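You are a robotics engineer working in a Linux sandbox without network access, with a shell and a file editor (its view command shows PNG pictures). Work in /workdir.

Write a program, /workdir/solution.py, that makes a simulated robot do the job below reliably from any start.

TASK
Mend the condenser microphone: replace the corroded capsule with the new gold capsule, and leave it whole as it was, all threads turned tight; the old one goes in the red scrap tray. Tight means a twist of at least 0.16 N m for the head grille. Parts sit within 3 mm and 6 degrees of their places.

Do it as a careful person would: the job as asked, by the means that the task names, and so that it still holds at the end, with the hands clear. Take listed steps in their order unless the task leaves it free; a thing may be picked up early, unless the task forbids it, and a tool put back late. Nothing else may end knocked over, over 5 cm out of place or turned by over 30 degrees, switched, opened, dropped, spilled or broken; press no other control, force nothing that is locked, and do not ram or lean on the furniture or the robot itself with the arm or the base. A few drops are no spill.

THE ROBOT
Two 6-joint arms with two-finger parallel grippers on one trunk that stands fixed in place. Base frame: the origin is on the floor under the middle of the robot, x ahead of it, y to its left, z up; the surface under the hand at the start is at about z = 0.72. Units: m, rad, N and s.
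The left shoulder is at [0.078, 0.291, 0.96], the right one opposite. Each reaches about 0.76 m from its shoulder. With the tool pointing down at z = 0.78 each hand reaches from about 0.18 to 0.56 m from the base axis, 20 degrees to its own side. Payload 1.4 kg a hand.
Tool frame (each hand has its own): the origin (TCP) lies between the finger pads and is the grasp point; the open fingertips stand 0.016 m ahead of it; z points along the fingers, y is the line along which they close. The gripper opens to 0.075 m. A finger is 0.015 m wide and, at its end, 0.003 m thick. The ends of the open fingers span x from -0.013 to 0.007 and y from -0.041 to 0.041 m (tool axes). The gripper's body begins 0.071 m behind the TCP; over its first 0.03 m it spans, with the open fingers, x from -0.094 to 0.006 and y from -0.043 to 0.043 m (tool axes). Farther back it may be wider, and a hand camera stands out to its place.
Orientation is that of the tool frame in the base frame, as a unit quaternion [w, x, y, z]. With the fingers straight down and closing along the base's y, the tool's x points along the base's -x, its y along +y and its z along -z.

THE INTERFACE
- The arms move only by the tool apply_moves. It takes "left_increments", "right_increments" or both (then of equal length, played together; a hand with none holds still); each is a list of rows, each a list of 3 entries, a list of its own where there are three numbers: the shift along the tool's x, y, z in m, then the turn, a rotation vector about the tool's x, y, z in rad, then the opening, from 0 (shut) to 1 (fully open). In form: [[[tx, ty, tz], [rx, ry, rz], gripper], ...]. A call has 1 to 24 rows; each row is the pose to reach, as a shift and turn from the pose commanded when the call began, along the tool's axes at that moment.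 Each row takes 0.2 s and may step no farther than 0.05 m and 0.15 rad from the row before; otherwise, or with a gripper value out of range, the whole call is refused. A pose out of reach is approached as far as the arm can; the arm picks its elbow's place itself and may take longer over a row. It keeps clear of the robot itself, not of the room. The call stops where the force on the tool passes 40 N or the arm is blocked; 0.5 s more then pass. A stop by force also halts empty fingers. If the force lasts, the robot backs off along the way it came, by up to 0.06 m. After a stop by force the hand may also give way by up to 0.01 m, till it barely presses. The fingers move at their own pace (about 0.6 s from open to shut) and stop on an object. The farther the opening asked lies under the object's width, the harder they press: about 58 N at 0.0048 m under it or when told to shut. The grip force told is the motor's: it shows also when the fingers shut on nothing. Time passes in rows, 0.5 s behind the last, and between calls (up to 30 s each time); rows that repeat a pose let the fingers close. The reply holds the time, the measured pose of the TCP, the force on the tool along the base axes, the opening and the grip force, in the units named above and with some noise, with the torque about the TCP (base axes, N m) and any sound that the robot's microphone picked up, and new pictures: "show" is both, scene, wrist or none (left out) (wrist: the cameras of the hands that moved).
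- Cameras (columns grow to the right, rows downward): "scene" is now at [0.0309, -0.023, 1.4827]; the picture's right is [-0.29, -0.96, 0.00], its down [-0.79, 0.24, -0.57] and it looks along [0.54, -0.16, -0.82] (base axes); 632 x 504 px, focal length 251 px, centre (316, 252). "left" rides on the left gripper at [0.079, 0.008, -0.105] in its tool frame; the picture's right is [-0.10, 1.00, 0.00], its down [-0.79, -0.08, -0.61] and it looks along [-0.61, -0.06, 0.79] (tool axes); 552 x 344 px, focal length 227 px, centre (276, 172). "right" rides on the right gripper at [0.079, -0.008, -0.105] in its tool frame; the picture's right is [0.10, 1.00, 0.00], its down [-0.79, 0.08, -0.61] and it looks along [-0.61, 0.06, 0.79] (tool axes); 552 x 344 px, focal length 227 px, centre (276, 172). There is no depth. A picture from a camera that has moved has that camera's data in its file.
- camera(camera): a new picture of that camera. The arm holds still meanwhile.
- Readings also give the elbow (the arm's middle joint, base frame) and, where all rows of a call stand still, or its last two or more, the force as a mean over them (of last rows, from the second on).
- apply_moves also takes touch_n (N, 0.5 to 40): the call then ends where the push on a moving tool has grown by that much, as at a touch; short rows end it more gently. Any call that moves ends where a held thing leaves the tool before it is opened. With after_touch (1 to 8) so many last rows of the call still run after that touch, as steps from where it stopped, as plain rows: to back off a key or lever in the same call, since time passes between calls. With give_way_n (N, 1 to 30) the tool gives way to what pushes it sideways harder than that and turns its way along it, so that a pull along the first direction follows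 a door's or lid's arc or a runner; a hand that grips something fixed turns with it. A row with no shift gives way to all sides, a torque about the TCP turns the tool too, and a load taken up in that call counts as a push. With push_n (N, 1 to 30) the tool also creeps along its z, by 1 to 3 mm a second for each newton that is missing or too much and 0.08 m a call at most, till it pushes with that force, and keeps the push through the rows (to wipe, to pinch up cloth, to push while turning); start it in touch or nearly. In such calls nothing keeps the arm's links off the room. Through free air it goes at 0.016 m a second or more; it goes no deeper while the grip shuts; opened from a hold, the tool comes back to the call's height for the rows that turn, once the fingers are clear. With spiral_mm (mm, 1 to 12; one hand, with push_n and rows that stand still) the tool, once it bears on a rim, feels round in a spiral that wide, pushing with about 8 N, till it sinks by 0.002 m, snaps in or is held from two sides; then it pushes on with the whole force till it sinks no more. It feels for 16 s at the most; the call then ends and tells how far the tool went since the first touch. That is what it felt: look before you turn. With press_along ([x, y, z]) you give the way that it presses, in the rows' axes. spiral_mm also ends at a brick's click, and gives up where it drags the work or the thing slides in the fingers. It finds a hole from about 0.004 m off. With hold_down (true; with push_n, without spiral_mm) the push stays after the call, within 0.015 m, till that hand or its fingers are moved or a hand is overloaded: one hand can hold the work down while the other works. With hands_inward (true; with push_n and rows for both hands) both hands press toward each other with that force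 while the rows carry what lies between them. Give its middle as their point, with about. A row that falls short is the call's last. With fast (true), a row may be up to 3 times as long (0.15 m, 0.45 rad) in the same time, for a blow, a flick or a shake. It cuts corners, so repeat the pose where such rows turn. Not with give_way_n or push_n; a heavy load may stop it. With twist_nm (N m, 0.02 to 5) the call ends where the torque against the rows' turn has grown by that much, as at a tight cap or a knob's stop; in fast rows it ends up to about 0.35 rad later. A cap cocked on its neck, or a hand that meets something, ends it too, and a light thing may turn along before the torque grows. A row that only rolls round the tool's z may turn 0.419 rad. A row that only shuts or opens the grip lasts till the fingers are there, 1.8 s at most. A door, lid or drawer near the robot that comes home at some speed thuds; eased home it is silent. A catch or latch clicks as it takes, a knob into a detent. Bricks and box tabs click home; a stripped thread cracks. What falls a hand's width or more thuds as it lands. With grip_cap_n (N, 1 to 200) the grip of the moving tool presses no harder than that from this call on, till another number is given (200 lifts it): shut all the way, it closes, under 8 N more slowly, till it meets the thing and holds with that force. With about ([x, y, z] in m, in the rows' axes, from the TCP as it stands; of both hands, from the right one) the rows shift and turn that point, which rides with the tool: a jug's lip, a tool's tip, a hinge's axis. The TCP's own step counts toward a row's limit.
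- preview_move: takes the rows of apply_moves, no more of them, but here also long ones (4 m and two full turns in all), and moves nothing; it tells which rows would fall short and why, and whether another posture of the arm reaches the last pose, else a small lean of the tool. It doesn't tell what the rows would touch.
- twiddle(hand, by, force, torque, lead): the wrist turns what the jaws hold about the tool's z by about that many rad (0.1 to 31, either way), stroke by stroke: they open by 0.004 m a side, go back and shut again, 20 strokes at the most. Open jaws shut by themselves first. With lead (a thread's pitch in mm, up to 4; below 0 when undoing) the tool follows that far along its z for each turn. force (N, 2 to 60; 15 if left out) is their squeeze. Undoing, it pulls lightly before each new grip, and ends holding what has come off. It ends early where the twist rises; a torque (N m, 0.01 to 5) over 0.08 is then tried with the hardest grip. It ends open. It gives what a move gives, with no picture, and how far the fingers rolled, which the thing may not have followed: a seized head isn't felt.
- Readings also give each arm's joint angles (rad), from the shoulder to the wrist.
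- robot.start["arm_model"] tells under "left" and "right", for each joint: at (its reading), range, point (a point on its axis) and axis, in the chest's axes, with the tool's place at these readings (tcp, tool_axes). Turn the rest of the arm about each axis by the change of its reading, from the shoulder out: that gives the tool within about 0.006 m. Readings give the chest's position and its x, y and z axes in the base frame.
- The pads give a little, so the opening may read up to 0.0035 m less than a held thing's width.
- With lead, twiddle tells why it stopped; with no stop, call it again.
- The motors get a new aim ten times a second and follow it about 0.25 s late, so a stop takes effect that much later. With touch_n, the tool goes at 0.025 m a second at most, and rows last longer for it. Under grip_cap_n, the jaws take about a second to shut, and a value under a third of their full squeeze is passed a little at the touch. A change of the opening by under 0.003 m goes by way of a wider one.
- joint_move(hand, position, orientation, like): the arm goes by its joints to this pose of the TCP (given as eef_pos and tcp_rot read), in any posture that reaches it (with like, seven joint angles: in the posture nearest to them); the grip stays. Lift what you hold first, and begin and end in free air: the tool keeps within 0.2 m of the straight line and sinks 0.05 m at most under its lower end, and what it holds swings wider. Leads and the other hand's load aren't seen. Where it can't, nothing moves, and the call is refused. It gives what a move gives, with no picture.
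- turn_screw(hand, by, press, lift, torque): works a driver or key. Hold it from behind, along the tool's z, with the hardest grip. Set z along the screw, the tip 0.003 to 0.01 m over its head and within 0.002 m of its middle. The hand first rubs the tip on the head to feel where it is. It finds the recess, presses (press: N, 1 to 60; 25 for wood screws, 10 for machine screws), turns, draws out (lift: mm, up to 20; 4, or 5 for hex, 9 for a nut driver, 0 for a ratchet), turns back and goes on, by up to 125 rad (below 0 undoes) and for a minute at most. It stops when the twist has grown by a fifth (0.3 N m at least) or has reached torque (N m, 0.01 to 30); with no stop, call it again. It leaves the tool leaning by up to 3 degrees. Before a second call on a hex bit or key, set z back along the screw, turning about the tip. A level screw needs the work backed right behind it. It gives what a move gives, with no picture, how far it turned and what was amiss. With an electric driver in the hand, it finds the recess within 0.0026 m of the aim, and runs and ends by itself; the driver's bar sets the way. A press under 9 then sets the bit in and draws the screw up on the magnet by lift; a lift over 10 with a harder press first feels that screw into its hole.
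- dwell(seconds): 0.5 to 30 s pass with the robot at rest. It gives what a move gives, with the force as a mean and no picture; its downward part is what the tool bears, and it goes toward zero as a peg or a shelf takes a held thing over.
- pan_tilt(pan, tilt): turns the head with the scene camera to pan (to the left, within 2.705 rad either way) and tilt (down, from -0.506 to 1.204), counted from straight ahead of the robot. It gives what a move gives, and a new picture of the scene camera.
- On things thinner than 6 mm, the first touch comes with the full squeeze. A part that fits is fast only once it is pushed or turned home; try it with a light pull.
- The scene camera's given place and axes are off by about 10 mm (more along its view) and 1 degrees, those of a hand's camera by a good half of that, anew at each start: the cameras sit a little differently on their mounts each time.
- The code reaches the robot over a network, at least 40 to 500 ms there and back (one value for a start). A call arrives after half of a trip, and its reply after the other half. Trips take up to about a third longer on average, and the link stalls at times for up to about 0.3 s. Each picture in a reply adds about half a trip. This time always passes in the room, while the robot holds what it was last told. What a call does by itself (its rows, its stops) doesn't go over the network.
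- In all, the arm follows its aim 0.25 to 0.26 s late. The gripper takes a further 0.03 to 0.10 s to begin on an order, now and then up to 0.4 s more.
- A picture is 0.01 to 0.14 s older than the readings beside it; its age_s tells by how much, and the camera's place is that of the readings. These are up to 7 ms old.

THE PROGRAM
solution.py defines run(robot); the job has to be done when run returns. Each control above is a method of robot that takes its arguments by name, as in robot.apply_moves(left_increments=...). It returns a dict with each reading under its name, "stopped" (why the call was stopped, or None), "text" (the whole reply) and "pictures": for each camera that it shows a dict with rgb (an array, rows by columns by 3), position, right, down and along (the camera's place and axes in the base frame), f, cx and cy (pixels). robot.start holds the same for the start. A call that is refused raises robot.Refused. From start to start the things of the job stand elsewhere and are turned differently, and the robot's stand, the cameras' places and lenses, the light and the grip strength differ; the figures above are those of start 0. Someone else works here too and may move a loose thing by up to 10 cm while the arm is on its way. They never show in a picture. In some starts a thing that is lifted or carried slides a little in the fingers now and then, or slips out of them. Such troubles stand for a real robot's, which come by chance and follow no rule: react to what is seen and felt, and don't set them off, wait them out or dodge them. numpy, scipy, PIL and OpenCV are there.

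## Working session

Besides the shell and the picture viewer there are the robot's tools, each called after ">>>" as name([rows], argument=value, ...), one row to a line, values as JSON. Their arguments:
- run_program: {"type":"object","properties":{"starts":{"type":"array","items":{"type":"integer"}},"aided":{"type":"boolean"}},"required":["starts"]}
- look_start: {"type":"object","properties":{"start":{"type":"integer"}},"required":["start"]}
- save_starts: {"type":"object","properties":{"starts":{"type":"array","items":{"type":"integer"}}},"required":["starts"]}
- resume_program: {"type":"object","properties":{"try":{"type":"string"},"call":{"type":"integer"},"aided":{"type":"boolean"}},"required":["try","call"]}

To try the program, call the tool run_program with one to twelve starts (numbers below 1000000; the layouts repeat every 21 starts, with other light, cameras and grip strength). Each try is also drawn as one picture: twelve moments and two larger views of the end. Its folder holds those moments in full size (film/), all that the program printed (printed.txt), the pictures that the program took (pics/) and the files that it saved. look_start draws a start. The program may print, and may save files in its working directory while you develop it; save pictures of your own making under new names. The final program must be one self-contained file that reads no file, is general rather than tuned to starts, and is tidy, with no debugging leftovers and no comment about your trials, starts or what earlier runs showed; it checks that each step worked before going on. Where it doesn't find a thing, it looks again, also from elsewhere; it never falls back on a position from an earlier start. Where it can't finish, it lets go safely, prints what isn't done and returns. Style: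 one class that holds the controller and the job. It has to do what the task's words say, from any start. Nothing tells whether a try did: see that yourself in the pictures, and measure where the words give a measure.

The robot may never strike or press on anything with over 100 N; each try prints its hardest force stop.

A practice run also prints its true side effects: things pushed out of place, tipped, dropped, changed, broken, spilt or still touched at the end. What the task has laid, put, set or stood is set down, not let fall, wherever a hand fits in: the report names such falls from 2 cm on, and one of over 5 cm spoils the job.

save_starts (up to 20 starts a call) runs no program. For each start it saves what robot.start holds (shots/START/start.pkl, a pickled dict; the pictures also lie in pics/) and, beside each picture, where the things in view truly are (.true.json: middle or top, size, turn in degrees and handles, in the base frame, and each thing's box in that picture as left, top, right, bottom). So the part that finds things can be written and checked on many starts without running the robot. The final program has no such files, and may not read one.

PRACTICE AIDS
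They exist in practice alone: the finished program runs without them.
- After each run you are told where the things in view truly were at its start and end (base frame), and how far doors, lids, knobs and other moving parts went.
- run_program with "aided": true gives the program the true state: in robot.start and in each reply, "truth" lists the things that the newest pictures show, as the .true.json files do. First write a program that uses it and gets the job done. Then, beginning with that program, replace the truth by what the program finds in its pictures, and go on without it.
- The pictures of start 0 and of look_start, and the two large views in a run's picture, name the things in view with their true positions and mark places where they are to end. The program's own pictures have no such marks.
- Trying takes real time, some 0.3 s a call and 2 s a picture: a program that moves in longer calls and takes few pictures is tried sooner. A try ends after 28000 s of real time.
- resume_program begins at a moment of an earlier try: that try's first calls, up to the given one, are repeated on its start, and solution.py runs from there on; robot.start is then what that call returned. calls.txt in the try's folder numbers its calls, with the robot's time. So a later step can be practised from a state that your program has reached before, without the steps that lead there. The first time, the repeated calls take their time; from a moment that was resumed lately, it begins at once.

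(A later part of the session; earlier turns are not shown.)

```bash
cd /workdir; cat sol/50_find.py
```

```text
    # ------------------------------------------------------------------ finding things

    def others(self, *these):
        return [thing for thing in self.things
                if thing.p is not None and thing.on not in ("hand", "lost") and all(thing is not one for one in these)]

    def riders(self, thing):
        return [other for other in self.others() if thing is self.mic and other.on in ("mic", "thread")]

    @staticmethod
    def stain(name, colour):
        """How well colours (relative to the table's) fit the name, from 0 to 1."""
        r, g, b = np.moveaxis(colour, -1, 0)
        yellow, red, light = (r - b) / (r + b + 0.2), (r - g) / (r + g + 0.2), (r + g + b) / 3
        if name == "gold":
            return ramp(yellow, 0.27, 0.42) * ramp(red, 0.28, 0.2)
        if name == "red":
            return ramp(red, 0.18, 0.28)
        if name == "dark":
            return ramp(light, 0.7, 0.5) * ramp(np.abs(yellow), 0.25, 0.15) * ramp(red, 0.2, 0.1)
        return ramp(light, 0.45, 0.6) * ramp(np.abs(yellow), 0.14, 0.08)

    def stain_map(self, name, views, height, others):
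        """The stain on the level plane at this height over the table, and how many views show each cell."""
        total, count = np.zeros(GRID.shape[:2]), np.zeros(GRID.shape[:2])
        for view in views:
            clear = (view.off_hand > 3).astype(np.uint8)
            for thing in others + view.load:
                skin = thing.p + thing.shape.skin @ thing.R.T
                if ((skin - view.p) @ view.R[:, 2]).min() > 0.02:
                    cv2.fillConvexPoly(clear, cv2.convexHull(self.project(view, skin).astype(np.int32)), 0)
            pixels = self.project(view, GRID + UP * (self.level + height))
            seen = self.sample(cv2.erode(clear, np.ones((5, 5), np.uint8)), pixels) > 0
            total += seen * self.stain(name, self.sample(view.colour, pixels))
            count += seen
        return total / np.maximum(count, 1), count

    def shows(self, view, spot, margin=8):
        pixel = self.project(view, spot)
        inside = np.all((pixel > margin) & (pixel < 2 * view.centre - margin))
        return inside and self.sample(view.off_hand, pixel[None])[0] > margin / 2

    def snap_to(self, guess, views, others, reach):
        """Slide a guess over the table onto its edges; returns the score."""
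        step = max(1.6 * min(np.linalg.norm(view.p - guess.p) / view.f for view in views), reach / 14)
        marks = np.arange(-reach, reach + step, step)
        shift, score = self.slide(guess, views, lattice(marks, marks, [0.0]), others)
        guess.p = guess.p + shift
        return score

    def search(self, thing, views, near=None):
        """The best match of a loose thing on the table, in any way that it can rest; None if it is not there."""
        others, guesses = self.others(thing, *self.riders(thing)), []
        wanted = self.table if near is None else np.linalg.norm(GRID - near * [1, 1, 0], axis=2) < 0.16
        for height, tilt, headings in thing.rests:
            share, count = self.stain_map(thing.stain, views, height + thing.heart, others)
            size = np.median(np.linalg.norm(thing.shape.skin[:, :2], axis=1)) / CELL / 2
            score = ndimage.gaussian_filter(share * count / (count + 0.15 * len(views)), size) * wanted
            peaks = np.argwhere((score == ndimage.maximum_filter(score, 9)) & (score > max(0.15, 0.5 * score.max())))
            for peak in sorted(map(tuple, peaks), key=lambda peak: -score[peak])[:4]:
                spot = GRID[peak] + UP * (self.level + height)
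                close = sorted((view for view in views if self.shows(view, spot)),
                               key=lambda view: np.linalg.norm(view.p - spot))[:5]
                for yaw in np.arange(headings if close else 0) * np.pi / 8:
                    guess = Record(shape=thing.shape, p=spot, R=turn(UP * yaw) @ turn(tilt), views=close)
                    guess.score = self.snap_to(guess, close, others, 4 * size * CELL)
                    guesses.append(guess)
        guesses.sort(key=lambda guess: -guess.score)
        fits = [self.fit(guess, guess.views, [0.01, 0.01, 0.001, 0.01, 0.01, 0.3], others) for guess in guesses[:6]]
        for fit in fits:
            pixels = [self.project(view, fit.p + UP * thing.heart + lattice(*[[-0.002, 0.002]] * 3)) for view in fit.views]
            stain = max(self.stain(thing.stain, self.sample(view.colour, spots)).max() for view, spots in zip(fit.views, pixels))
            fit.score = fit.support * (0.5 + 0.5 * stain)
        best = max(fits, key=lambda fit: fit.score, default=None)
        return best if best and best.score > 0.5 else None

    def search_tray(self, views):
        """Update the tray's place from as much of it as the views show; False if that is too little."""
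        share, count = self.stain_map("red", views, TRAY[2] / 2, self.others())
        evidence = ((2 * share - 1) * (count > 0)).astype(np.float32)
        marks, best = np.arange(-24, 25) * CELL, Record(score=0.25)
        drift = 0 if self.tray.p is None else 0.3 * np.linalg.norm(GRID - self.tray.p * [1, 1, 0], axis=2)
        for yaw in np.arange(24) * np.pi / 24:
            local = np.abs(lattice(marks, marks, [0.0]) @ turn(UP * yaw))
            inside = np.all(local < TRAY / 2 + 0.004, axis=1).reshape(len(marks), -1).astype(np.float32)
            score = cv2.GaussianBlur(cv2.filter2D(evidence, -1, inside / inside.sum()), (0, 0), 1.5) - drift
            if score.max() > best.score:
                best = Record(score=score.max(), p=GRID.reshape(-1, 3)[score.argmax()] + UP * self.level, R=turn(UP * yaw))
        if best.score > 0.25:
            self.tray.p, self.tray.R = best.p, best.R
        return best.score > 0.25

    def read_badge(self, view):
        """The heading of the microphone's front badge, if this view shows the whole of it."""
        angles = bearing(view.p - self.mic.p) + np.radians(np.arange(-70, 71))
        outward = np.c_[np.cos(angles), np.sin(angles), 0 * angles]
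        heights = np.array([0.049, 0.057, 0.0585, 0.069, 0.0705, 0.078])
        pixels = self.project(view, self.mic.p + (0.026 * outward[:, None] + heights[:, None] * UP) @ self.mic.R.T)
        light = self.sample(view.colour[..., 0], pixels)
        shade = light[:, 1:-1].mean(1) / (light[:, [0, -1]].mean(1) + 0.02)
        steps = np.gradient(ndimage.gaussian_filter1d(shade, 2))
        first = (steps[58:] - steps[:-58]).argmax()
        if self.sample(view.off_hand, pixels[first:first + 59]).min() < 3 or shade[first + 5:first + 54].mean() > 0.7:
            return None
        return angles[first + 29] if min(steps[first + 58], -steps[first]) > 0.015 else None

    def note_facing(self, views):
        angles = [angle for angle in map(self.read_badge, views) if angle is not None]
        if angles:
            self.facing = bearing(np.median([heading(angle) for angle in angles], axis=0))

    def map_table(self, arm, views):
        """Note the table's extent and all that stands on it besides the things of the job."""
        share, count = self.stain_map("plain", views, 0.005, self.others())
        labels, _ = ndimage.label((share > 0.6) & (count > 0))
        plain = labels == np.bincount(labels.ravel())[1:].argmax() + 1
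        extent = np.zeros(plain.shape, np.uint8)
        cv2.fillConvexPoly(extent, cv2.convexHull(np.argwhere(plain)[:, ::-1].astype(np.int32)), 1)
        self.table = extent > 0
        low = GRID[ndimage.binary_erosion(self.table, iterations=2) & (share < 0.35) & (count > 1)] + UP * (self.level + 0.018)
        tall = arm.landmarks[np.all((arm.landmarks > (0.3, -0.5, self.level + 0.03)) & (arm.landmarks < (0.9, 0.6, 1.05)), axis=1)]
        tall = np.unique(np.round(tall / 0.01), axis=0) * 0.01
        tall = tall[cKDTree(tall).query(tall, 5)[0][:, -1] < 0.03] if len(tall) > 5 else tall
        tall = tall[np.linalg.norm((tall - self.mic.p)[:, :2], axis=1) > 0.06]
        margins = lattice([-0.015], [-0.04, 0, 0.04], [-0.03, 0.02])
        self.clutter = np.vstack([low, (tall[:, None] + margins).reshape(-1, 3)])
        for thing, radius in ((self.mic, 0.066), (self.gold, 0.026), (self.tray, 0.11)):
            if thing.p is not None:
                self.clutter = self.clutter[np.linalg.norm((self.clutter - thing.p)[:, :2], axis=1) > radius]

    # ------------------------------------------------------------------ keeping track

    def look(self, arm):
        view = self.develop(self.view_of(arm.side, self.play(arm, [arm.command], show="wrist")))
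        if arm.load:
            self.gauge_hold(arm, view)
        return view

    @staticmethod
    def held(arm, p, R):
        """The hand's load with the tool at this pose."""
        return Record(shape=arm.load.shape, p=p + R @ arm.hold.p, R=R @ arm.hold.R)

    def gauge_hold(self, arm, view):
        """Measure how the load lies in the fingers."""
        marks, fits = np.arange(-0.012, 0.0125, 0.001), []
        shifts = lattice(marks, [0.0], marks) @ view.tool_R.T
        slack, others = [0.004, 0.0007, 0.004, arm.load.play, 0.1, arm.load.play], self.others()
        for pitch in (None, 0.0, -0.12, 0.12, -0.3, 0.3):
            guess = self.held(arm, view.tool_p, view.tool_R)
            if pitch is not None:
                guess.R = turn(view.tool_R[:, 1] * pitch) @ guess.R
                guess.p = guess.p + self.slide(guess, [view], shifts, others)[0]
            fits.append(self.fit(guess, [view], slack, others, view.tool_R))
        best = max(fits, key=lambda fit: fit.support + 0.03 * (fit is fits[0]))
        if best.support > FAIR_FIT:
            arm.hold = Record(p=(best.p - view.tool_p) @ view.tool_R, R=view.tool_R.T @ best.R)
        arm.hold.support = best.support
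        view.load = [self.held(arm, view.tool_p, view.tool_R)]

    def put(self, thing, fit, on="table"):
        """Note a thing's new pose; what sits on it goes along."""
        for rider in self.riders(thing):
            rider.p = rider.p + (fit.p - thing.p) + (fit.R - thing.R) @ UP * rider.seat
        thing.p, thing.R, thing.on = fit.p, fit.R, on

    def track(self, thing, view):
        """Refit a thing that should be on the table at its known place; False if it is not."""
        guess, others = Record(**vars(thing)), self.others(thing)
        if thing is self.mic:
            guess.R = np.eye(3)
        slack = [0.005, 0.005, 0.003, 0.006, 0.006, 0.2]
        fits = [self.fit(guess, [view], slack, others)]
        self.snap_to(guess, [view], others, 0.012)
        best = max(fits + [self.fit(guess, [view], slack, others)], key=lambda fit: fit.support)
        if best.support < FAIR_FIT:
            return False
        self.put(thing, best)
        if thing is self.mic:
            self.note_facing([view])
        return True

    def track_rider(self, thing, view):
        """Refit a thing that should sit on the microphone; False if it does not."""
        fits, others = [], self.others(thing)
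        turns = [thing.R] + [turn(UP * yaw) for yaw in np.arange(0 if thing is self.grille else 8) * np.pi / 8]
        for R in turns:
            for drop in (0.0, 0.005) if thing is self.grille else (0.0,):
                guess = Record(shape=thing.shape, p=self.mic.p + self.mic.R[:, 2] * (thing.seat - drop),
                               R=self.mic.R @ turn(UP * bearing(R[:, 0])))
                fits.append(self.fit(guess, [view], [0.0005, 0.0005, 0.003, 0.02, 0.02, 0.3], others))
        best = max(fits, key=lambda fit: fit.support + 0.03 * (fit is fits[0]))
        if best.support > FAIR_FIT:
            self.put(thing, best, thing.on if thing.on == "thread" else "mic")
        return best.support > FAIR_FIT

    def confirm(self, arm, thing):
        """Look at a thing and refit it; a setback if it is no longer where it was."""
        view = self.look(arm)
        base = self.mic if thing.on in ("mic", "thread") else thing
        if not self.track(base, view):
            fit = self.search(base, [view], near=base.p)
            if fit and fit.score > 0.65:
                self.put(base, fit)
            else:
                base.on = "lost"
            raise self.Setback(f"the {base.name} is not where it was")
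        if base is not thing and not self.track_rider(thing, view):
            thing.on = "lost"
            raise self.Setback(f"the {thing.name} is not on the microphone")
        return view

    def lookouts(self):
        """Look over the table from more and more places, with a loaded hand or else with both in turn."""
        for arm in [self.carrier()] if self.carrier() else self.arms.values():
            self.take_over(arm)
            views = []
            for batch in LOOKOUTS:
                for index in batch:
                    self.go(arm, self.survey_joints(arm, *SURVEY[index]), FULL_OPEN)
                    views.append(self.look(arm))
                yield views

    def lies_in_tray(self, views):
        share, count = self.stain_map("dark", views, 0.012, self.others(self.old))
        inside = np.all(np.abs((GRID - self.tray.p) @ self.tray.R)[..., :2] < TRAY[:2] / 2 - 0.012, axis=2)
        return (share * (count > 0))[inside].sum() * CELL ** 2 > 2e-4

    def find_tray(self):
        if not any(self.search_tray(views) for views in self.lookouts()):
            raise self.Trouble("the scrap tray cannot be found")

    def find(self, thing):
        """Look for a thing whose place is no longer known."""
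        for views in self.lookouts():
            if thing is self.old and self.search_tray(views) and self.lies_in_tray(views):
                thing.on, thing.p, thing.home = "tray", None, True
                return
            fit = self.search(thing, views)
            if fit and fit.score > (0.6 if len(views) < 9 else 0.5):
                self.put(thing, fit)
                return self.note_facing(views if thing is self.mic else [])
            if thing is not self.mic and any(self.track(self.mic, view) and self.track_rider(thing, view) for view in views):
                return
        raise self.Setback(f"the {thing.name} cannot be found")
```

```bash
cd /workdir; cat sol/60_plan.py
```

```text
    # ------------------------------------------------------------------ planning

    def hand_points(self, arm, q, opening):
        """Spheres (middles and radii) that cover the hand, its camera and the forearm."""
        p, R, _, places = self.chain(arm, q + arm.offsets)
        finger = FINGER_WIRES + [0, opening / 2, 0]
        hand = np.vstack([finger, finger * [1, -1, 1], PALM_WIRES, np.linspace((0.02, 0, -0.12), arm.camera_at, 3)])
        links = np.vstack([places[3:], np.linspace(places[2], places[3], 5)])
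        radii = np.r_[np.zeros(2 * len(finger)), np.full(len(PALM_WIRES), 0.006), 0.02, 0.02, 0.028, np.full(8, 0.045)]
        return np.vstack([p + hand @ R.T, links]) + arm.shift, radii

    def obstacles(self, arm, ignored=None):
        clouds = [self.clutter] + [thing.p + thing.shape.skin @ thing.R.T for thing in self.things
                                   if thing.p is not None and thing.on != "hand" and thing is not ignored]
        if self.facing is not None:
            clouds.append(self.mic.p + KNOB @ turn(UP * self.facing).T)
        if self.tray.p is not None:
            corners = np.array([(1, 1, 2), (1, -1, 2), (-1, -1, 2), (-1, 1, 2), (1, 1, 2)]) * TRAY / 2
            clouds += [self.tray.p + np.linspace(a, b, 20) @ self.tray.R.T for a, b in zip(corners, corners[1:])]
        clouds += [self.hand_points(other, self.park_joints(other), FULL_OPEN)[0] for other in self.arms.values() if other is not arm]
        return cKDTree(np.vstack(clouds))

    def clearance(self, arm, q, opening, obstacles, loaded=False):
        """The least gaps of the hand (and its load) to the obstacles and to the table."""
        points, radii = self.hand_points(arm, q, opening)
        if loaded:
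            load = self.held(arm, *self.pose(arm, q))
            points = np.vstack([points, load.p + load.shape.skin @ load.R.T])
            radii = np.r_[radii, np.zeros(len(load.shape.skin))]
        stand = np.max([points[:, 0] - 0.18, np.abs(points[:, 1]) - 0.45, points[:, 2] - 0.875], axis=0)
        gaps = np.minimum(obstacles.query(points, distance_upper_bound=0.08)[0], stand) - radii
        return min(gaps.min(), 0.035), (points[:, 2] - radii).min() - self.level

    def go(self, arm, goal, opening=None):
        """Travel to these joint readings by a route that keeps clear of everything."""
        obstacles, loaded = self.obstacles(arm), arm.load is not None
        width = arm.load.width if loaded else FULL_OPEN

        def room(q):
            return min(self.clearance(arm, q, width, obstacles, loaded))

        if room(self.joints(arm)) < 0.01:
            self.lift(arm, 0.07)
        start = self.joints(arm)
        hub = self.survey_joints(arm, *SURVEY[0])
        routes = [[goal]] + [[start - SHOULDER * a, goal - SHOULDER * b, goal] for a, b in
                             ((0, 0.12), (0.12, 0), (0.12, 0.12), (0.25, 0.25), (0.4, 0.4))]
        routes += [[start - SHOULDER * a, hub, goal - SHOULDER * a, goal] for a in (0, 0.15, 0.3)]
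        enough, best = min(0.028, room(start) - 0.003, room(goal) - 0.003), (-1.0, None)
        for route in routes:
            gap = min(room(q) for a, b in zip([start] + route, route)
                      for q in np.linspace(a, b, 2 + int(np.abs(b - a).max() / 0.06)))
            best = max(best, (gap, route), key=lambda pair: pair[0])
            if gap > enough:
                break
        if best[0] < min(enough, 0.005):
            raise self.Trouble(f"no free way for the {arm.side} arm")
        grip = None if loaded or opening is None else opening / FULL_OPEN
        self.travel(arm, np.array(best[1]) + arm.droop, 0.028 if loaded else 0.035, grip=grip)

    def park_joints(self, arm):
        return self.survey_joints(arm, *SURVEY[-1])

    def carrier(self):
        return next((arm for arm in self.arms.values() if arm.load), None)

    def take_over(self, arm):
        """Make this the working arm: the other one parks, and this one is calibrated if need be."""
        for other in self.arms.values():
            if other is not arm and np.abs(other.command - self.park_joints(other)).max() > 0.1:
                self.go(other, self.park_joints(other))
        if not arm.calibrated:
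            views = self.calibrate(arm)
            guess = self.search(self.mic, views, near=self.mic.p) or self.mic
            arm.shift = self.mic.p - self.fit(guess, views, [0.02] * 3 + [0.005] * 3, self.others(self.mic)).p
            arm.shift = np.clip(arm.shift, -0.045, 0.045)

    @staticmethod
    def tool_pose(p, R, hold):
        """The tool's pose that puts a thing, held like this, at p and R."""
        return p - R @ hold.R.T @ hold.p, R @ hold.R.T

    def awkwardness(self, arm, p, R):
        """A quick measure of how far a tool pose is from the arm's easy postures."""
        out = unit((p - arm.points[0]) * [1, 1, 0])
        side = cross(UP, out)
        lean, swing = np.arctan2(R[:, 2] @ out, -R[2, 2]), np.arcsin(np.clip(R[:, 2] @ side, -1, 1))
        roll = np.arctan2(R[:, 0] @ side, R[:, 1] @ side)
        wrist = np.linalg.norm(p + R @ [-0.044, 0, -0.166] - arm.points[0] - 0.04 * UP)
        camera = (p + R @ arm.camera_at)[2] - self.level
        if abs(roll) > 2.15 or not -1.1 < lean < 1.7 or wrist > 0.62 or camera < 0.03:
            return np.inf
        return 0.2 * roll ** 2 + swing ** 2 + 0.6 * (lean - 0.35) ** 2

    def stance(self, arm, p, R, opening, obstacles):
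        """The joint readings for a tool pose and the risk of working there; None if it cannot be taken."""
        q = self.solve(arm, p, R, margin=0.08)
        if q is None:
            return None
        gap, height = self.clearance(arm, q, opening, obstacles)
        if gap < 0.004 or height < 0.001:
            return None
        margin = np.minimum(q - arm.limits[:, 0], arm.limits[:, 1] - q).min()
        risk = 2 * ramp(gap, 0.02, 0.004) + 0.5 * ramp(height, 0.008, 0.001) + ramp(margin, 0.25, 0.08) + 2.5 * ramp(q[2], 0.8, 0.3)
        return Record(q=q, cost=risk + self.awkwardness(arm, p, R))

    def holds(self, thing):
        """The ways to hold a thing across its round outside: its pose in the tool's axes, and a cost."""
        if thing is self.grille:
            ways = [(spin, 0.0, lean, (-0.008, 0, depth), 30 * (depth + 0.008))
                    for spin in np.arange(16) * np.pi / 8 for lean in np.arange(-0.3, 2.8, 0.2) for depth in (-0.008, 0.004)]
        else:
            ways = [(spin, tip, lean, (-0.002, 0, depth), 1.2 * abs(tip) + 150 * (depth - 0.004))
                    for spin in (np.pi / 2, -np.pi / 2) for tip in np.arange(-0.6, 0.7, 0.2)
                    for lean in np.arange(-0.4, 1.9, 0.15) for depth in (0.004, 0.011)]
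        return [Record(p=np.array(spot), R=(turn([0, tip, 0]) @ tool_axes(spin, lean)).T,
                       cost=cost + 0.5 * abs(lean - 0.35) + 1.5 * ramp(lean, 0.6, 1.4) + self.doubt * self.random.random())
                for spin, tip, lean, spot, cost in ways]

    def best_goal(self, arm, thing, hold, goals, obstacles, limit=np.inf):
        """The cheapest of the poses offered by goals() at which the thing can be let go from this hold."""
        options, best = [], None
        for cost, p, R in goals(arm, thing, hold):
            tool = self.tool_pose(p, R, hold)
            options.append((cost + self.awkwardness(arm, *tool), cost, tool, p, R))
        for estimate, cost, tool, p, R in sorted(options, key=lambda option: option[0]):
            if estimate >= limit:
                break
            stance = self.stance(arm, *tool, min(thing.opening, thing.width + 0.016), obstacles)
            if stance and stance.cost + cost < limit:
                limit = stance.cost + cost
                best = Record(q=stance.q, p=p, R=R, cost=limit)
        return best

    def plan(self, arm, thing, goals, pose=None):
        """The best hold by which the arm can take the thing (from this pose, if given) to a goal, or None."""
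        pose, obstacles = pose or thing, self.obstacles(arm, thing)
        options = [(hold.cost + self.awkwardness(arm, *self.tool_pose(pose.p, pose.R, hold)), hold) for hold in self.holds(thing)]
        best, limit = None, 12.0
        for estimate, hold in sorted(options, key=lambda option: option[0]):
            if estimate >= limit:
                break
            stance = self.stance(arm, *self.tool_pose(pose.p, pose.R, hold), thing.opening, obstacles)
            goal = stance and self.best_goal(arm, thing, hold, goals, obstacles, limit - stance.cost - hold.cost)
            if goal and all(self.clearance(arm, q, thing.opening, obstacles)[0] > 0.003
                            for q in self.way_out(arm, stance.q, 0.06, spacing=0.03)):
                limit = goal.cost + stance.cost + hold.cost
                best = Record(arm=arm, hold=hold, cost=limit)
        return best

    def free_spots(self, thing, middle, count):
        """Bare places of the table near middle, each with a cost, that leave room round the other things."""
        spots = GRID[::5, ::5][ndimage.binary_erosion(self.table, iterations=15)[::5, ::5]] + UP * self.level
        points = self.obstacles(self.left, thing).data
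        room = cKDTree(points[points[:, 2] < self.level + 0.1, :2]).query(spots[:, :2])[0]
        cost = 4 * np.linalg.norm((spots - middle)[:, :2], axis=1) + 2 * ramp(room, 0.11, 0.05)
        if self.gold.on == "table" and thing is not self.gold:
            cost += 2 * ramp(np.linalg.norm((spots - self.gold.p)[:, :2], axis=1), 0.22, 0.08)
        cost[room < 0.05], chosen = np.inf, []
        while len(chosen) < count and np.isfinite(cost.min()):
            chosen.append((cost.min(), spots[cost.argmin()]))
            cost[np.linalg.norm(spots - chosen[-1][1], axis=1) < 0.06] = np.inf
        return chosen

    def rest_poses(self, thing, middle, count):
        return [(cost + 2 * kind, spot + UP * height, turn(UP * yaw) @ turn(tilt))
                for cost, spot in self.free_spots(thing, middle, count)
                for kind, (height, tilt, _) in enumerate(thing.rests[:2]) for yaw in np.arange(16) * np.pi / 8]

    def plan_halfway(self, thing, goals):
        """A first move onto a bare place of the table, from which one of the arms can go on to a goal."""
        for first in self.arms.values():
            for second in self.arms.values():
                middle = np.array([0.38, 0.45 * (first.points[0, 1] + second.points[0, 1]), 0])
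                poses = sorted(self.rest_poses(thing, middle, 3)[::2], key=lambda pose: pose[0])
                for pose in poses:
                    def there(*_, pose=pose):
                        return [pose]
                    plan = self.plan(first, thing, there)
                    if plan and self.plan(second, thing, goals, Record(p=pose[1], R=pose[2])):
                        return plan, there
        raise self.Trouble(f"no way to bring the {thing.name} to its place")

    def aside(self, arm, thing, _):
        return self.rest_poses(thing, np.array([0.38, 0.5 * arm.points[0, 1], 0]), 8)

    def in_tray(self, arm, thing, hold):
        """Poses that lay a capsule down in the tray, the more tipped over the better."""
        out, poses = unit((self.tray.p - arm.points[0]) * [1, 1, 0]), []
        for nearer, swing, lean in lattice([0.0, 0.012, 0.024], [0.0, -0.7, 0.7], [-0.2, 0.0, 0.25, 0.5, 0.7]):
            R = tool_axes(bearing(out) + swing, lean) @ hold.R
            spot = self.tray.p - nearer * out + UP * (0.004 - (thing.shape.skin @ R[2]).min())
            poses.append((2500 * nearer ** 2 + 0.4 * ramp(R[2, 2], 0.6, 0.9) + 3 * ramp(R[2, 2], 0.9, 0.97), spot, R))
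        return poses

    def in_socket(self, _, thing, hold):
        """The capsule seated with either face to the front; failing that at any turn, to be taken anew from there."""
        hidden = 3 * ramp(hold.R[0, 2], 0.0, 0.3)
        return [(hidden + 4 * (step % 8 > 0), self.mic.p + self.mic.R[:, 2] * thing.seat,
                 turn(UP * (self.facing + (step + 4) * np.pi / 8))) for step in range(0, 16, 8 if thing.on == "mic" else 1)]

    def on_boss(self, _, thing, hold):
        return [(0.0, self.mic.p + self.mic.R[:, 2] * thing.seat, turn(UP * yaw)) for yaw in np.arange(16) * np.pi / 8]
```

```bash
cd /workdir; cat sol/70_job.py
```

```text
    # ------------------------------------------------------------------ picking and placing

    def come_down(self, arm, q, rise, pivot=np.zeros(3)):
        """Glide in to these readings from about rise before them."""
        self.glide(arm, self.way_out(arm, q, rise, pivot)[::-1])

    def lift(self, arm, rise, upward=False):
        self.glide(arm, self.way_out(arm, self.joints(arm), rise, upward=upward)[1:])

    def reach_for(self, arm, thing, hold):
        q = self.solve(arm, *self.tool_pose(thing.p, thing.R, hold))
        if q is None:
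            raise self.Setback(f"the {thing.name} is out of reach")
        return q

    def grasp(self, arm, thing):
        self.set_grip(arm, 0, thing.squeeze)
        if abs(self.state[arm.side + "_width"] - thing.width) > 0.0045:
            raise self.Setback(f"the fingers did not close on the {thing.name}")

    def take(self, arm, thing):
        """Note that the thing is now in the hand."""
        p, R = self.pose(arm)
        arm.hold = Record(p=(thing.p - p) @ R, R=R.T @ thing.R, support=1.0)
        arm.load, thing.on = thing, "hand"

    def let_go(self, arm, on, width):
        self.relax(arm)
        thing, pose = arm.load, self.held(arm, *self.pose(arm))
        thing.p, thing.R, thing.on, arm.load = pose.p, pose.R, on, None
        self.set_grip(arm, width)

    def pick(self, arm, thing, hold):
        rise = 0.075 if thing is self.grille else 0.06
        self.go(arm, self.way_out(arm, self.reach_for(arm, thing, hold), rise)[-1], thing.opening)
        self.confirm(arm, thing)
        self.come_down(arm, self.reach_for(arm, thing, hold), rise)
        for _ in range(3):
            view = self.confirm(arm, thing)
            q = self.reach_for(arm, thing, hold)
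            if np.linalg.norm((self.pose(arm, q)[0] - view.tool_p) @ view.tool_R * [0.7, 1, 0.7]) < 0.002:
                break
            self.settle(arm, q, 0.0018, 2)
        self.grasp(arm, thing)
        self.take(arm, thing)
        self.lift(arm, rise)
        self.look(arm)

    def choose_plan(self, thing, goals):
        """The left arm's plan, unless it is poor and the right arm has a clearly better one."""
        left = self.plan(self.left, thing, goals)
        if left and left.cost < 2.5:
            return left
        right = self.plan(self.arms["right"], thing, goals)
        return right if right and (not left or right.cost + 1.5 < left.cost) else left

    def bring(self, thing, goals, finish):
        """One leg of bringing a thing to one of its goals; finish(arm, goals) puts it there."""
        if thing.on != "hand":
            plan = self.choose_plan(thing, goals)
            if plan is None:
                (plan, goals), finish = self.plan_halfway(thing, goals), self.set_down
            self.take_over(plan.arm)
            self.pick(plan.arm, thing, plan.hold)
        arm = self.carrier()
        if arm.hold.support < FAIR_FIT or not self.best_goal(arm, thing, arm.hold, goals, self.obstacles(arm)):
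            goals, finish = self.aside, self.set_down
        finish(arm, goals)

    def goal_for(self, arm, goals):
        goal = self.best_goal(arm, arm.load, arm.hold, goals, self.obstacles(arm))
        if goal is None:
            raise self.Setback(f"the {arm.load.name} cannot be put down as it is held")
        return goal

    def hover(self, arm, goals, rise):
        self.go(arm, self.way_out(arm, self.goal_for(arm, goals).q, rise)[-1])

    def land(self, arm, goals, on):
        """Lower the load until it rests, let go and rise."""
        goal = self.goal_for(arm, goals)
        self.come_down(arm, self.way_out(arm, goal.q, 0.007)[-1], 0.045)
        self.look(arm)
        load = self.held(arm, *self.pose(arm))
        gap = (load.p + load.shape.skin @ load.R.T)[:, 2].min() - (goal.p + load.shape.skin @ goal.R.T)[:, 2].min()
        self.lower(arm, max(gap, 0) + 0.003)
        self.let_go(arm, on, min(arm.load.opening, arm.load.width + 0.02))
        self.lift(arm, 0.075)

    def set_down(self, arm, goals):
        thing = arm.load
        self.hover(arm, goals, 0.055)
        self.land(arm, goals, "table")
        thing.R = turn(UP * bearing(thing.R[:, 0])) if thing.R[2, 2] > 0.98 else thing.R
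        self.confirm(arm, thing)

    def scrap(self, arm, goals):
        self.hover(arm, goals, 0.07)
        before = self.tray.p
        if not self.search_tray([self.look(arm)]) or np.linalg.norm(self.tray.p - before) > 0.025:
            self.find_tray()
            raise self.Setback("the scrap tray is not where it was")
        self.land(arm, goals, "lost")
        self.set_grip(arm, FULL_OPEN)
        if self.lies_in_tray([self.look(arm)]):
            self.old.on, self.old.p, self.old.home = "tray", None, True

    # ------------------------------------------------------------------ fitting parts to the microphone

    def latched(self):
        """Whether a capsule was last heard to snap in rather than to pop out."""
        return self.heard.rfind("snap") > self.heard.rfind("pop")

    def off_axis(self, arm, q=None):
        """Where the foot of the load is in the microphone's own axes."""
        load = self.held(arm, *self.pose(arm, q))
        return (load.p + load.R[:, 2] * load.shape.skin[:, 2].min() - self.mic.p) @ self.mic.R

    def entry_joints(self, arm, goal, entry):
        """The readings at which the load, turned as at the goal, has its foot on the axis at the height entry."""
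        p = self.mic.p + self.mic.R[:, 2] * entry - goal.R[:, 2] * arm.load.shape.skin[:, 2].min()
        q = self.solve(arm, *self.tool_pose(p, goal.R, arm.hold), goal.q)
        return goal.q if q is None else q

    def entry_miss(self, arm, entry):
        """By how much the foot would miss the axis if the shoulder alone lowered it to the height entry."""
        q = self.joints(arm)
        for _ in range(3):
            q[1] += (self.off_axis(arm, q)[2] - entry) / self.lever(arm, q)
        return self.off_axis(arm, q)[:2]

    def trim(self, arm, entry):
        """Take out the last of the miss with the wrist alone."""
        wrist = np.array([0, 0, 0, 1, 1, 0])
        for _ in range(5):
            miss, q = self.entry_miss(arm, entry), self.joints(arm)
            if np.linalg.norm(miss) < 0.0009:
                break
            steps = np.array([(self.off_axis(arm, q + 0.001 * np.eye(6)[k]) - self.off_axis(arm, q)) / 0.001 for k in (1, 3, 4)])
            change = np.linalg.solve(steps.T, -np.r_[miss, 0.0])
            target = q + np.r_[0, 0, 0, change[1:], 0]
            self.shake_in(arm, np.where(wrist, target + (arm.command - q) / 2, arm.command), wrist)

    def line_up(self, arm, goals, entry):
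        """Hold the load a little over the height entry, so that the shoulder will lower it onto the axis."""
        goal = self.goal_for(arm, goals)
        for _ in range(3):
            q = self.entry_joints(arm, goal, entry)
            self.settle(arm, q - SHOULDER * 0.009 / self.lever(arm, q), 0.002, 2)
            self.confirm(arm, self.mic)
            goal = goal if arm.load is self.grille else self.goal_for(arm, goals)
            twist = rotvec_of(self.held(arm, *self.pose(arm)).R.T @ goal.R)
            if (np.linalg.norm(self.entry_miss(arm, entry)) < 0.003 and self.off_axis(arm)[2] > entry + 0.003
                    and np.linalg.norm(twist * [1, 1, arm.load is not self.grille]) < 0.035):
                break
        if arm.hold.support < FAIR_FIT:
            raise self.Setback(f"the {arm.load.name} cannot be made out in the fingers")
        self.trim(arm, entry)

    def approach_mic(self, arm, goals, rise, entry):
        """Look down on the microphone from above it, then bring the load near the height entry."""
        p, R = self.pose(arm, self.way_out(arm, self.goal_for(arm, goals).q, rise)[-1])
        lean = np.arccos(-R[2, 2])
        if lean > 0.6:
            steep = turn(unit(cross(UP, R[:, 2])) * (lean - 0.4)) @ R
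            stance = self.stance(arm, p + 0.01 * UP, steep, arm.load.width, self.obstacles(arm))
            if stance:
                self.go(arm, stance.q)
                self.confirm(arm, self.mic)
        self.hover(arm, goals, rise)
        if lean <= 0.6:
            self.confirm(arm, self.mic)
        q = self.entry_joints(arm, self.goal_for(arm, goals), entry)
        self.come_down(arm, self.way_out(arm, q, 0.011)[-1], rise - 0.018)

    def enter(self, arm, goals, entry, inside):
        """Lower the load's foot past the height entry, feeling round unless it gets down to inside."""
        self.line_up(arm, goals, entry)
        self.lower(arm, self.off_axis(arm)[2] - entry + 0.006)
        if self.off_axis(arm)[2] > inside:
            self.press(arm, 2)
            self.wiggle(arm)

    def push_home(self, arm):
        for force in (4, 6, 9):
            self.press(arm, force)
            if self.latched() or self.off_axis(arm)[2] > SOCKET_TOP - 0.002:
                break
        return self.latched()

    def plug_in(self, arm, goals):
        self.approach_mic(arm, goals, 0.045, SOCKET_TOP)
        for _ in range(4):
            self.enter(arm, goals, SOCKET_TOP, SOCKET_TOP - 0.004)
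            if self.push_home(arm):
                break
            self.lift(arm, 0.014)
            self.confirm(arm, self.mic)
        else:
            raise self.Setback("the gold capsule does not go into its socket")
        self.let_go(arm, "mic", self.gold.opening)
        self.lift(arm, 0.04)
        self.confirm(arm, self.gold)
        turned = wrap(bearing(self.gold.R[:, 1]) - self.facing, np.pi)
        self.gold.home = abs(turned) < 0.06

    def put_on(self, arm, goals):
        self.approach_mic(arm, goals, 0.075, BOSS_TOP)
        for _ in range(4):
            self.enter(arm, goals, BOSS_TOP, THREAD_START)
            self.confirm(arm, self.mic)
            foot = self.off_axis(arm)
            if foot[2] < BOSS_TOP + 0.001 and np.linalg.norm(foot[:2]) < 0.002:
                break
            self.lift(arm, 0.012)
        else:
            raise self.Setback("the grille does not go onto its thread")
        self.let_go(arm, "mic", FULL_OPEN)
        self.lift(arm, 0.075)

    # ------------------------------------------------------------------ the thread

    def turning_joints(self, arm):
        """The readings, at no roll, that put the wrist's roll axis on the microphone's."""
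        R = tool_axes(bearing(self.mic.p - arm.points[0]))
        q = self.solve(arm, self.mic.p + self.mic.R[:, 2] * GRILLE_SEAT - R @ ROLL_AXIS, R)
        if q is None:
            raise self.Trouble("the microphone stands out of reach")
        return q * (1 - ROLL)

    def straddle(self, arm):
        """Bring the open fingers down round the grille on the microphone; returns the command for it."""
        self.take_over(arm)
        self.go(arm, self.way_out(arm, self.turning_joints(arm), 0.075, ROLL_AXIS)[-1], FULL_OPEN)
        self.confirm(arm, self.grille if self.grille.on == "mic" else self.mic)
        self.come_down(arm, self.turning_joints(arm), 0.075, ROLL_AXIS)
        self.confirm(arm, self.mic)
        self.settle(arm, self.turning_joints(arm))
        return arm.command * (1 - ROLL)

    def roll(self, arm, base, angle, step=0.138, **options):
        """Turn the wrist alone, to this angle."""
        count = 1 + int(abs(angle - arm.command[5]) / step)
        return self.play(arm, np.linspace(arm.command, base + ROLL * angle, count + 1)[1:], **options)

    def swing_back(self, arm, base, angle):
        if arm.grip < 1:
            self.set_grip(arm, FULL_OPEN)
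        self.roll(arm, base, angle, 0.4, fast=True)

    def comes_free(self, arm):
        """Pull lightly on the grille, and tell whether it follows."""
        rest, height = arm.command, self.pose(arm)[0][2]
        self.glide(arm, self.way_out(arm, self.joints(arm), 0.014, ROLL_AXIS, 0.005)[1:])
        if self.pose(arm)[0][2] > height + 0.007:
            return True
        self.play(arm, [rest] * 2)
        return False

    def unscrew(self):
        arm = self.left
        base = self.straddle(arm)
        for stroke in range(10):
            self.swing_back(arm, base, -1.9)
            self.grasp(arm, self.grille)
            if stroke * 3.75 + 1.8 > THREAD_TURN:
                self.roll(arm, base, 0.0)
                if self.comes_free(arm):
                    break
            self.roll(arm, base, 1.9)
        else:
            raise self.Trouble("the grille does not come off")
        p, R = self.pose(arm)
        self.mic.shape = self.make_shape(BODY)
        self.grille.p, self.grille.R = p + R @ ROLL_AXIS - UP * 0.002, np.eye(3)
        self.take(arm, self.grille)
        for capsule in (self.old, self.gold):
            if capsule.on == "mic" and capsule.p is None:
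                capsule.p = self.mic.p + UP * capsule.seat
        self.lift(arm, 0.068)
        self.confirm(arm, self.old if self.old.on == "mic" else self.mic)
        if self.facing is None:
            self.facing = bearing(self.old.R[:, 1])

    def screw_down(self):
        """Turn the grille home: briskly while its thread runs free, slowly near the end."""
        arm = self.left
        base = self.straddle(arm)
        self.grille.on, turned, twist = "thread", 0.0, 0.0
        while twist < 0.33 and turned < 1.5 * THREAD_TURN:
            if arm.grip == 1 or arm.command[5] < -1.6:
                self.swing_back(arm, base, 1.65)
                self.grasp(arm, self.grille)
            before, free = self.joints(arm)[5], THREAD_TURN - 0.6 - turned
            span, step = (free, 0.138) if free > 0.2 else (0.85, 0.036)
            if self.roll(arm, base, max(before - span, -1.65), step, twist_nm=0.25 if free > 0.2 else 0.15)["stopped"]:
                twist = self.tighten(arm, base)
            turned += before - self.joints(arm)[5]
        self.swing_back(arm, base, 0.0)
        self.lift(arm, 0.075)
        self.grille.home = twist >= 0.33
        view = self.look(arm)
        if self.track(self.mic, view) and self.track_rider(self.grille, view):
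            self.grille.home &= (self.grille.p - self.mic.p) @ self.mic.R[:, 2] < GRILLE_SEAT + 0.002
        if not self.grille.home:
            raise self.Setback("the grille is not tight on its seat")

    def tighten(self, arm, base):
        """Wind the wrist's spring up against the grille in small steps; returns the twist that it bears."""
        for _ in range(4):
            self.play(arm, [base + ROLL * (self.joints(arm)[5] - 0.097)] * 3)
            twist = STIFFNESS[5] * (self.joints(arm)[5] - arm.command[5] - FRICTION[5])
            if twist >= 0.33:
                break
        self.play(arm, [base + ROLL * self.joints(arm)[5]] * 2)
        return twist

    # ------------------------------------------------------------------ the job

    def survey(self):
        right = self.arms["right"]
        self.travel(right, self.park_joints(right))
        views = self.calibrate(self.left)
        for rise in (0.0, -0.01, 0.01):
            self.level = TABLE + rise
            guess = self.search(self.mic, views)
            if guess:
                break
        else:
            raise self.Trouble("the microphone cannot be found")
        self.put(self.mic, self.fit(guess, guess.views, [0.01] * 3 + [0.005] * 3))
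        self.level = self.mic.p[2]
        self.note_facing(views)
        guess = self.search(self.gold, views)
        if guess:
            self.put(self.gold, guess)
        self.search_tray(views)
        self.map_table(self.left, views)

    def advance(self):
        """Do what the job needs next."""
        lost = [thing for thing in self.things if thing.on == "lost"]
        self.gold.home &= self.latched()
        if lost and (lost[0] is self.mic or not self.carrier()):
            self.find(lost[0])
        elif self.tray.p is None:
            self.find_tray()
        elif self.grille.on == "thread":
            self.unscrew()
        elif self.gold.home and self.grille.on == "mic":
            self.screw_down()
        elif self.gold.home:
            self.bring(self.grille, self.on_boss, self.put_on)
        elif self.grille.on in ("hand", "mic"):
            self.bring(self.grille, self.aside, self.set_down)
        elif not self.old.home:
            self.bring(self.old, self.in_tray, self.scrap)
        else:
            self.bring(self.gold, self.in_socket, self.plug_in)

    def retreat(self):
        """Take a hand that is down among the things up and out of them."""
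        for arm in self.arms.values():
            if not arm.load and arm.grip < 0.1:
                self.set_grip(arm, FULL_OPEN)
            for upward in (False, True):
                depth = self.level + 0.2 - self.pose(arm)[0][2]
                if depth > 0.01:
                    self.lift(arm, depth if upward else min(depth, 0.06), upward)

    def stand_clear(self):
        self.retreat()
        if self.carrier():
            self.set_down(self.carrier(), self.aside)
        for arm in self.arms.values():
            if arm.calibrated:
                self.go(arm, self.park_joints(arm), FULL_OPEN)

    def work(self):
        self.survey()
        for _ in range(30):
            try:
                if self.doubt:
                    self.retreat()
                self.advance()
                self.doubt = 0
            except self.Setback as setback:
                self.doubt += 0.5
                if self.doubt > 3:
                    raise
                print(f"Trying again: {setback}.")
            if self.grille.home:
                return

    def mend(self):
        for step in (self.work, self.stand_clear):
            try:
                step()
            except (self.Trouble, self.robot.Refused) as trouble:
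                print(f"Stopping: {trouble}.")
        for thing, task in ((self.old, "in the scrap tray"), (self.gold, "seated"), (self.grille, "screwed back on tight")):
            print(f"The {thing.name} is {task}." if thing.home else f"Not done: the {thing.name} is not {task}.")
```

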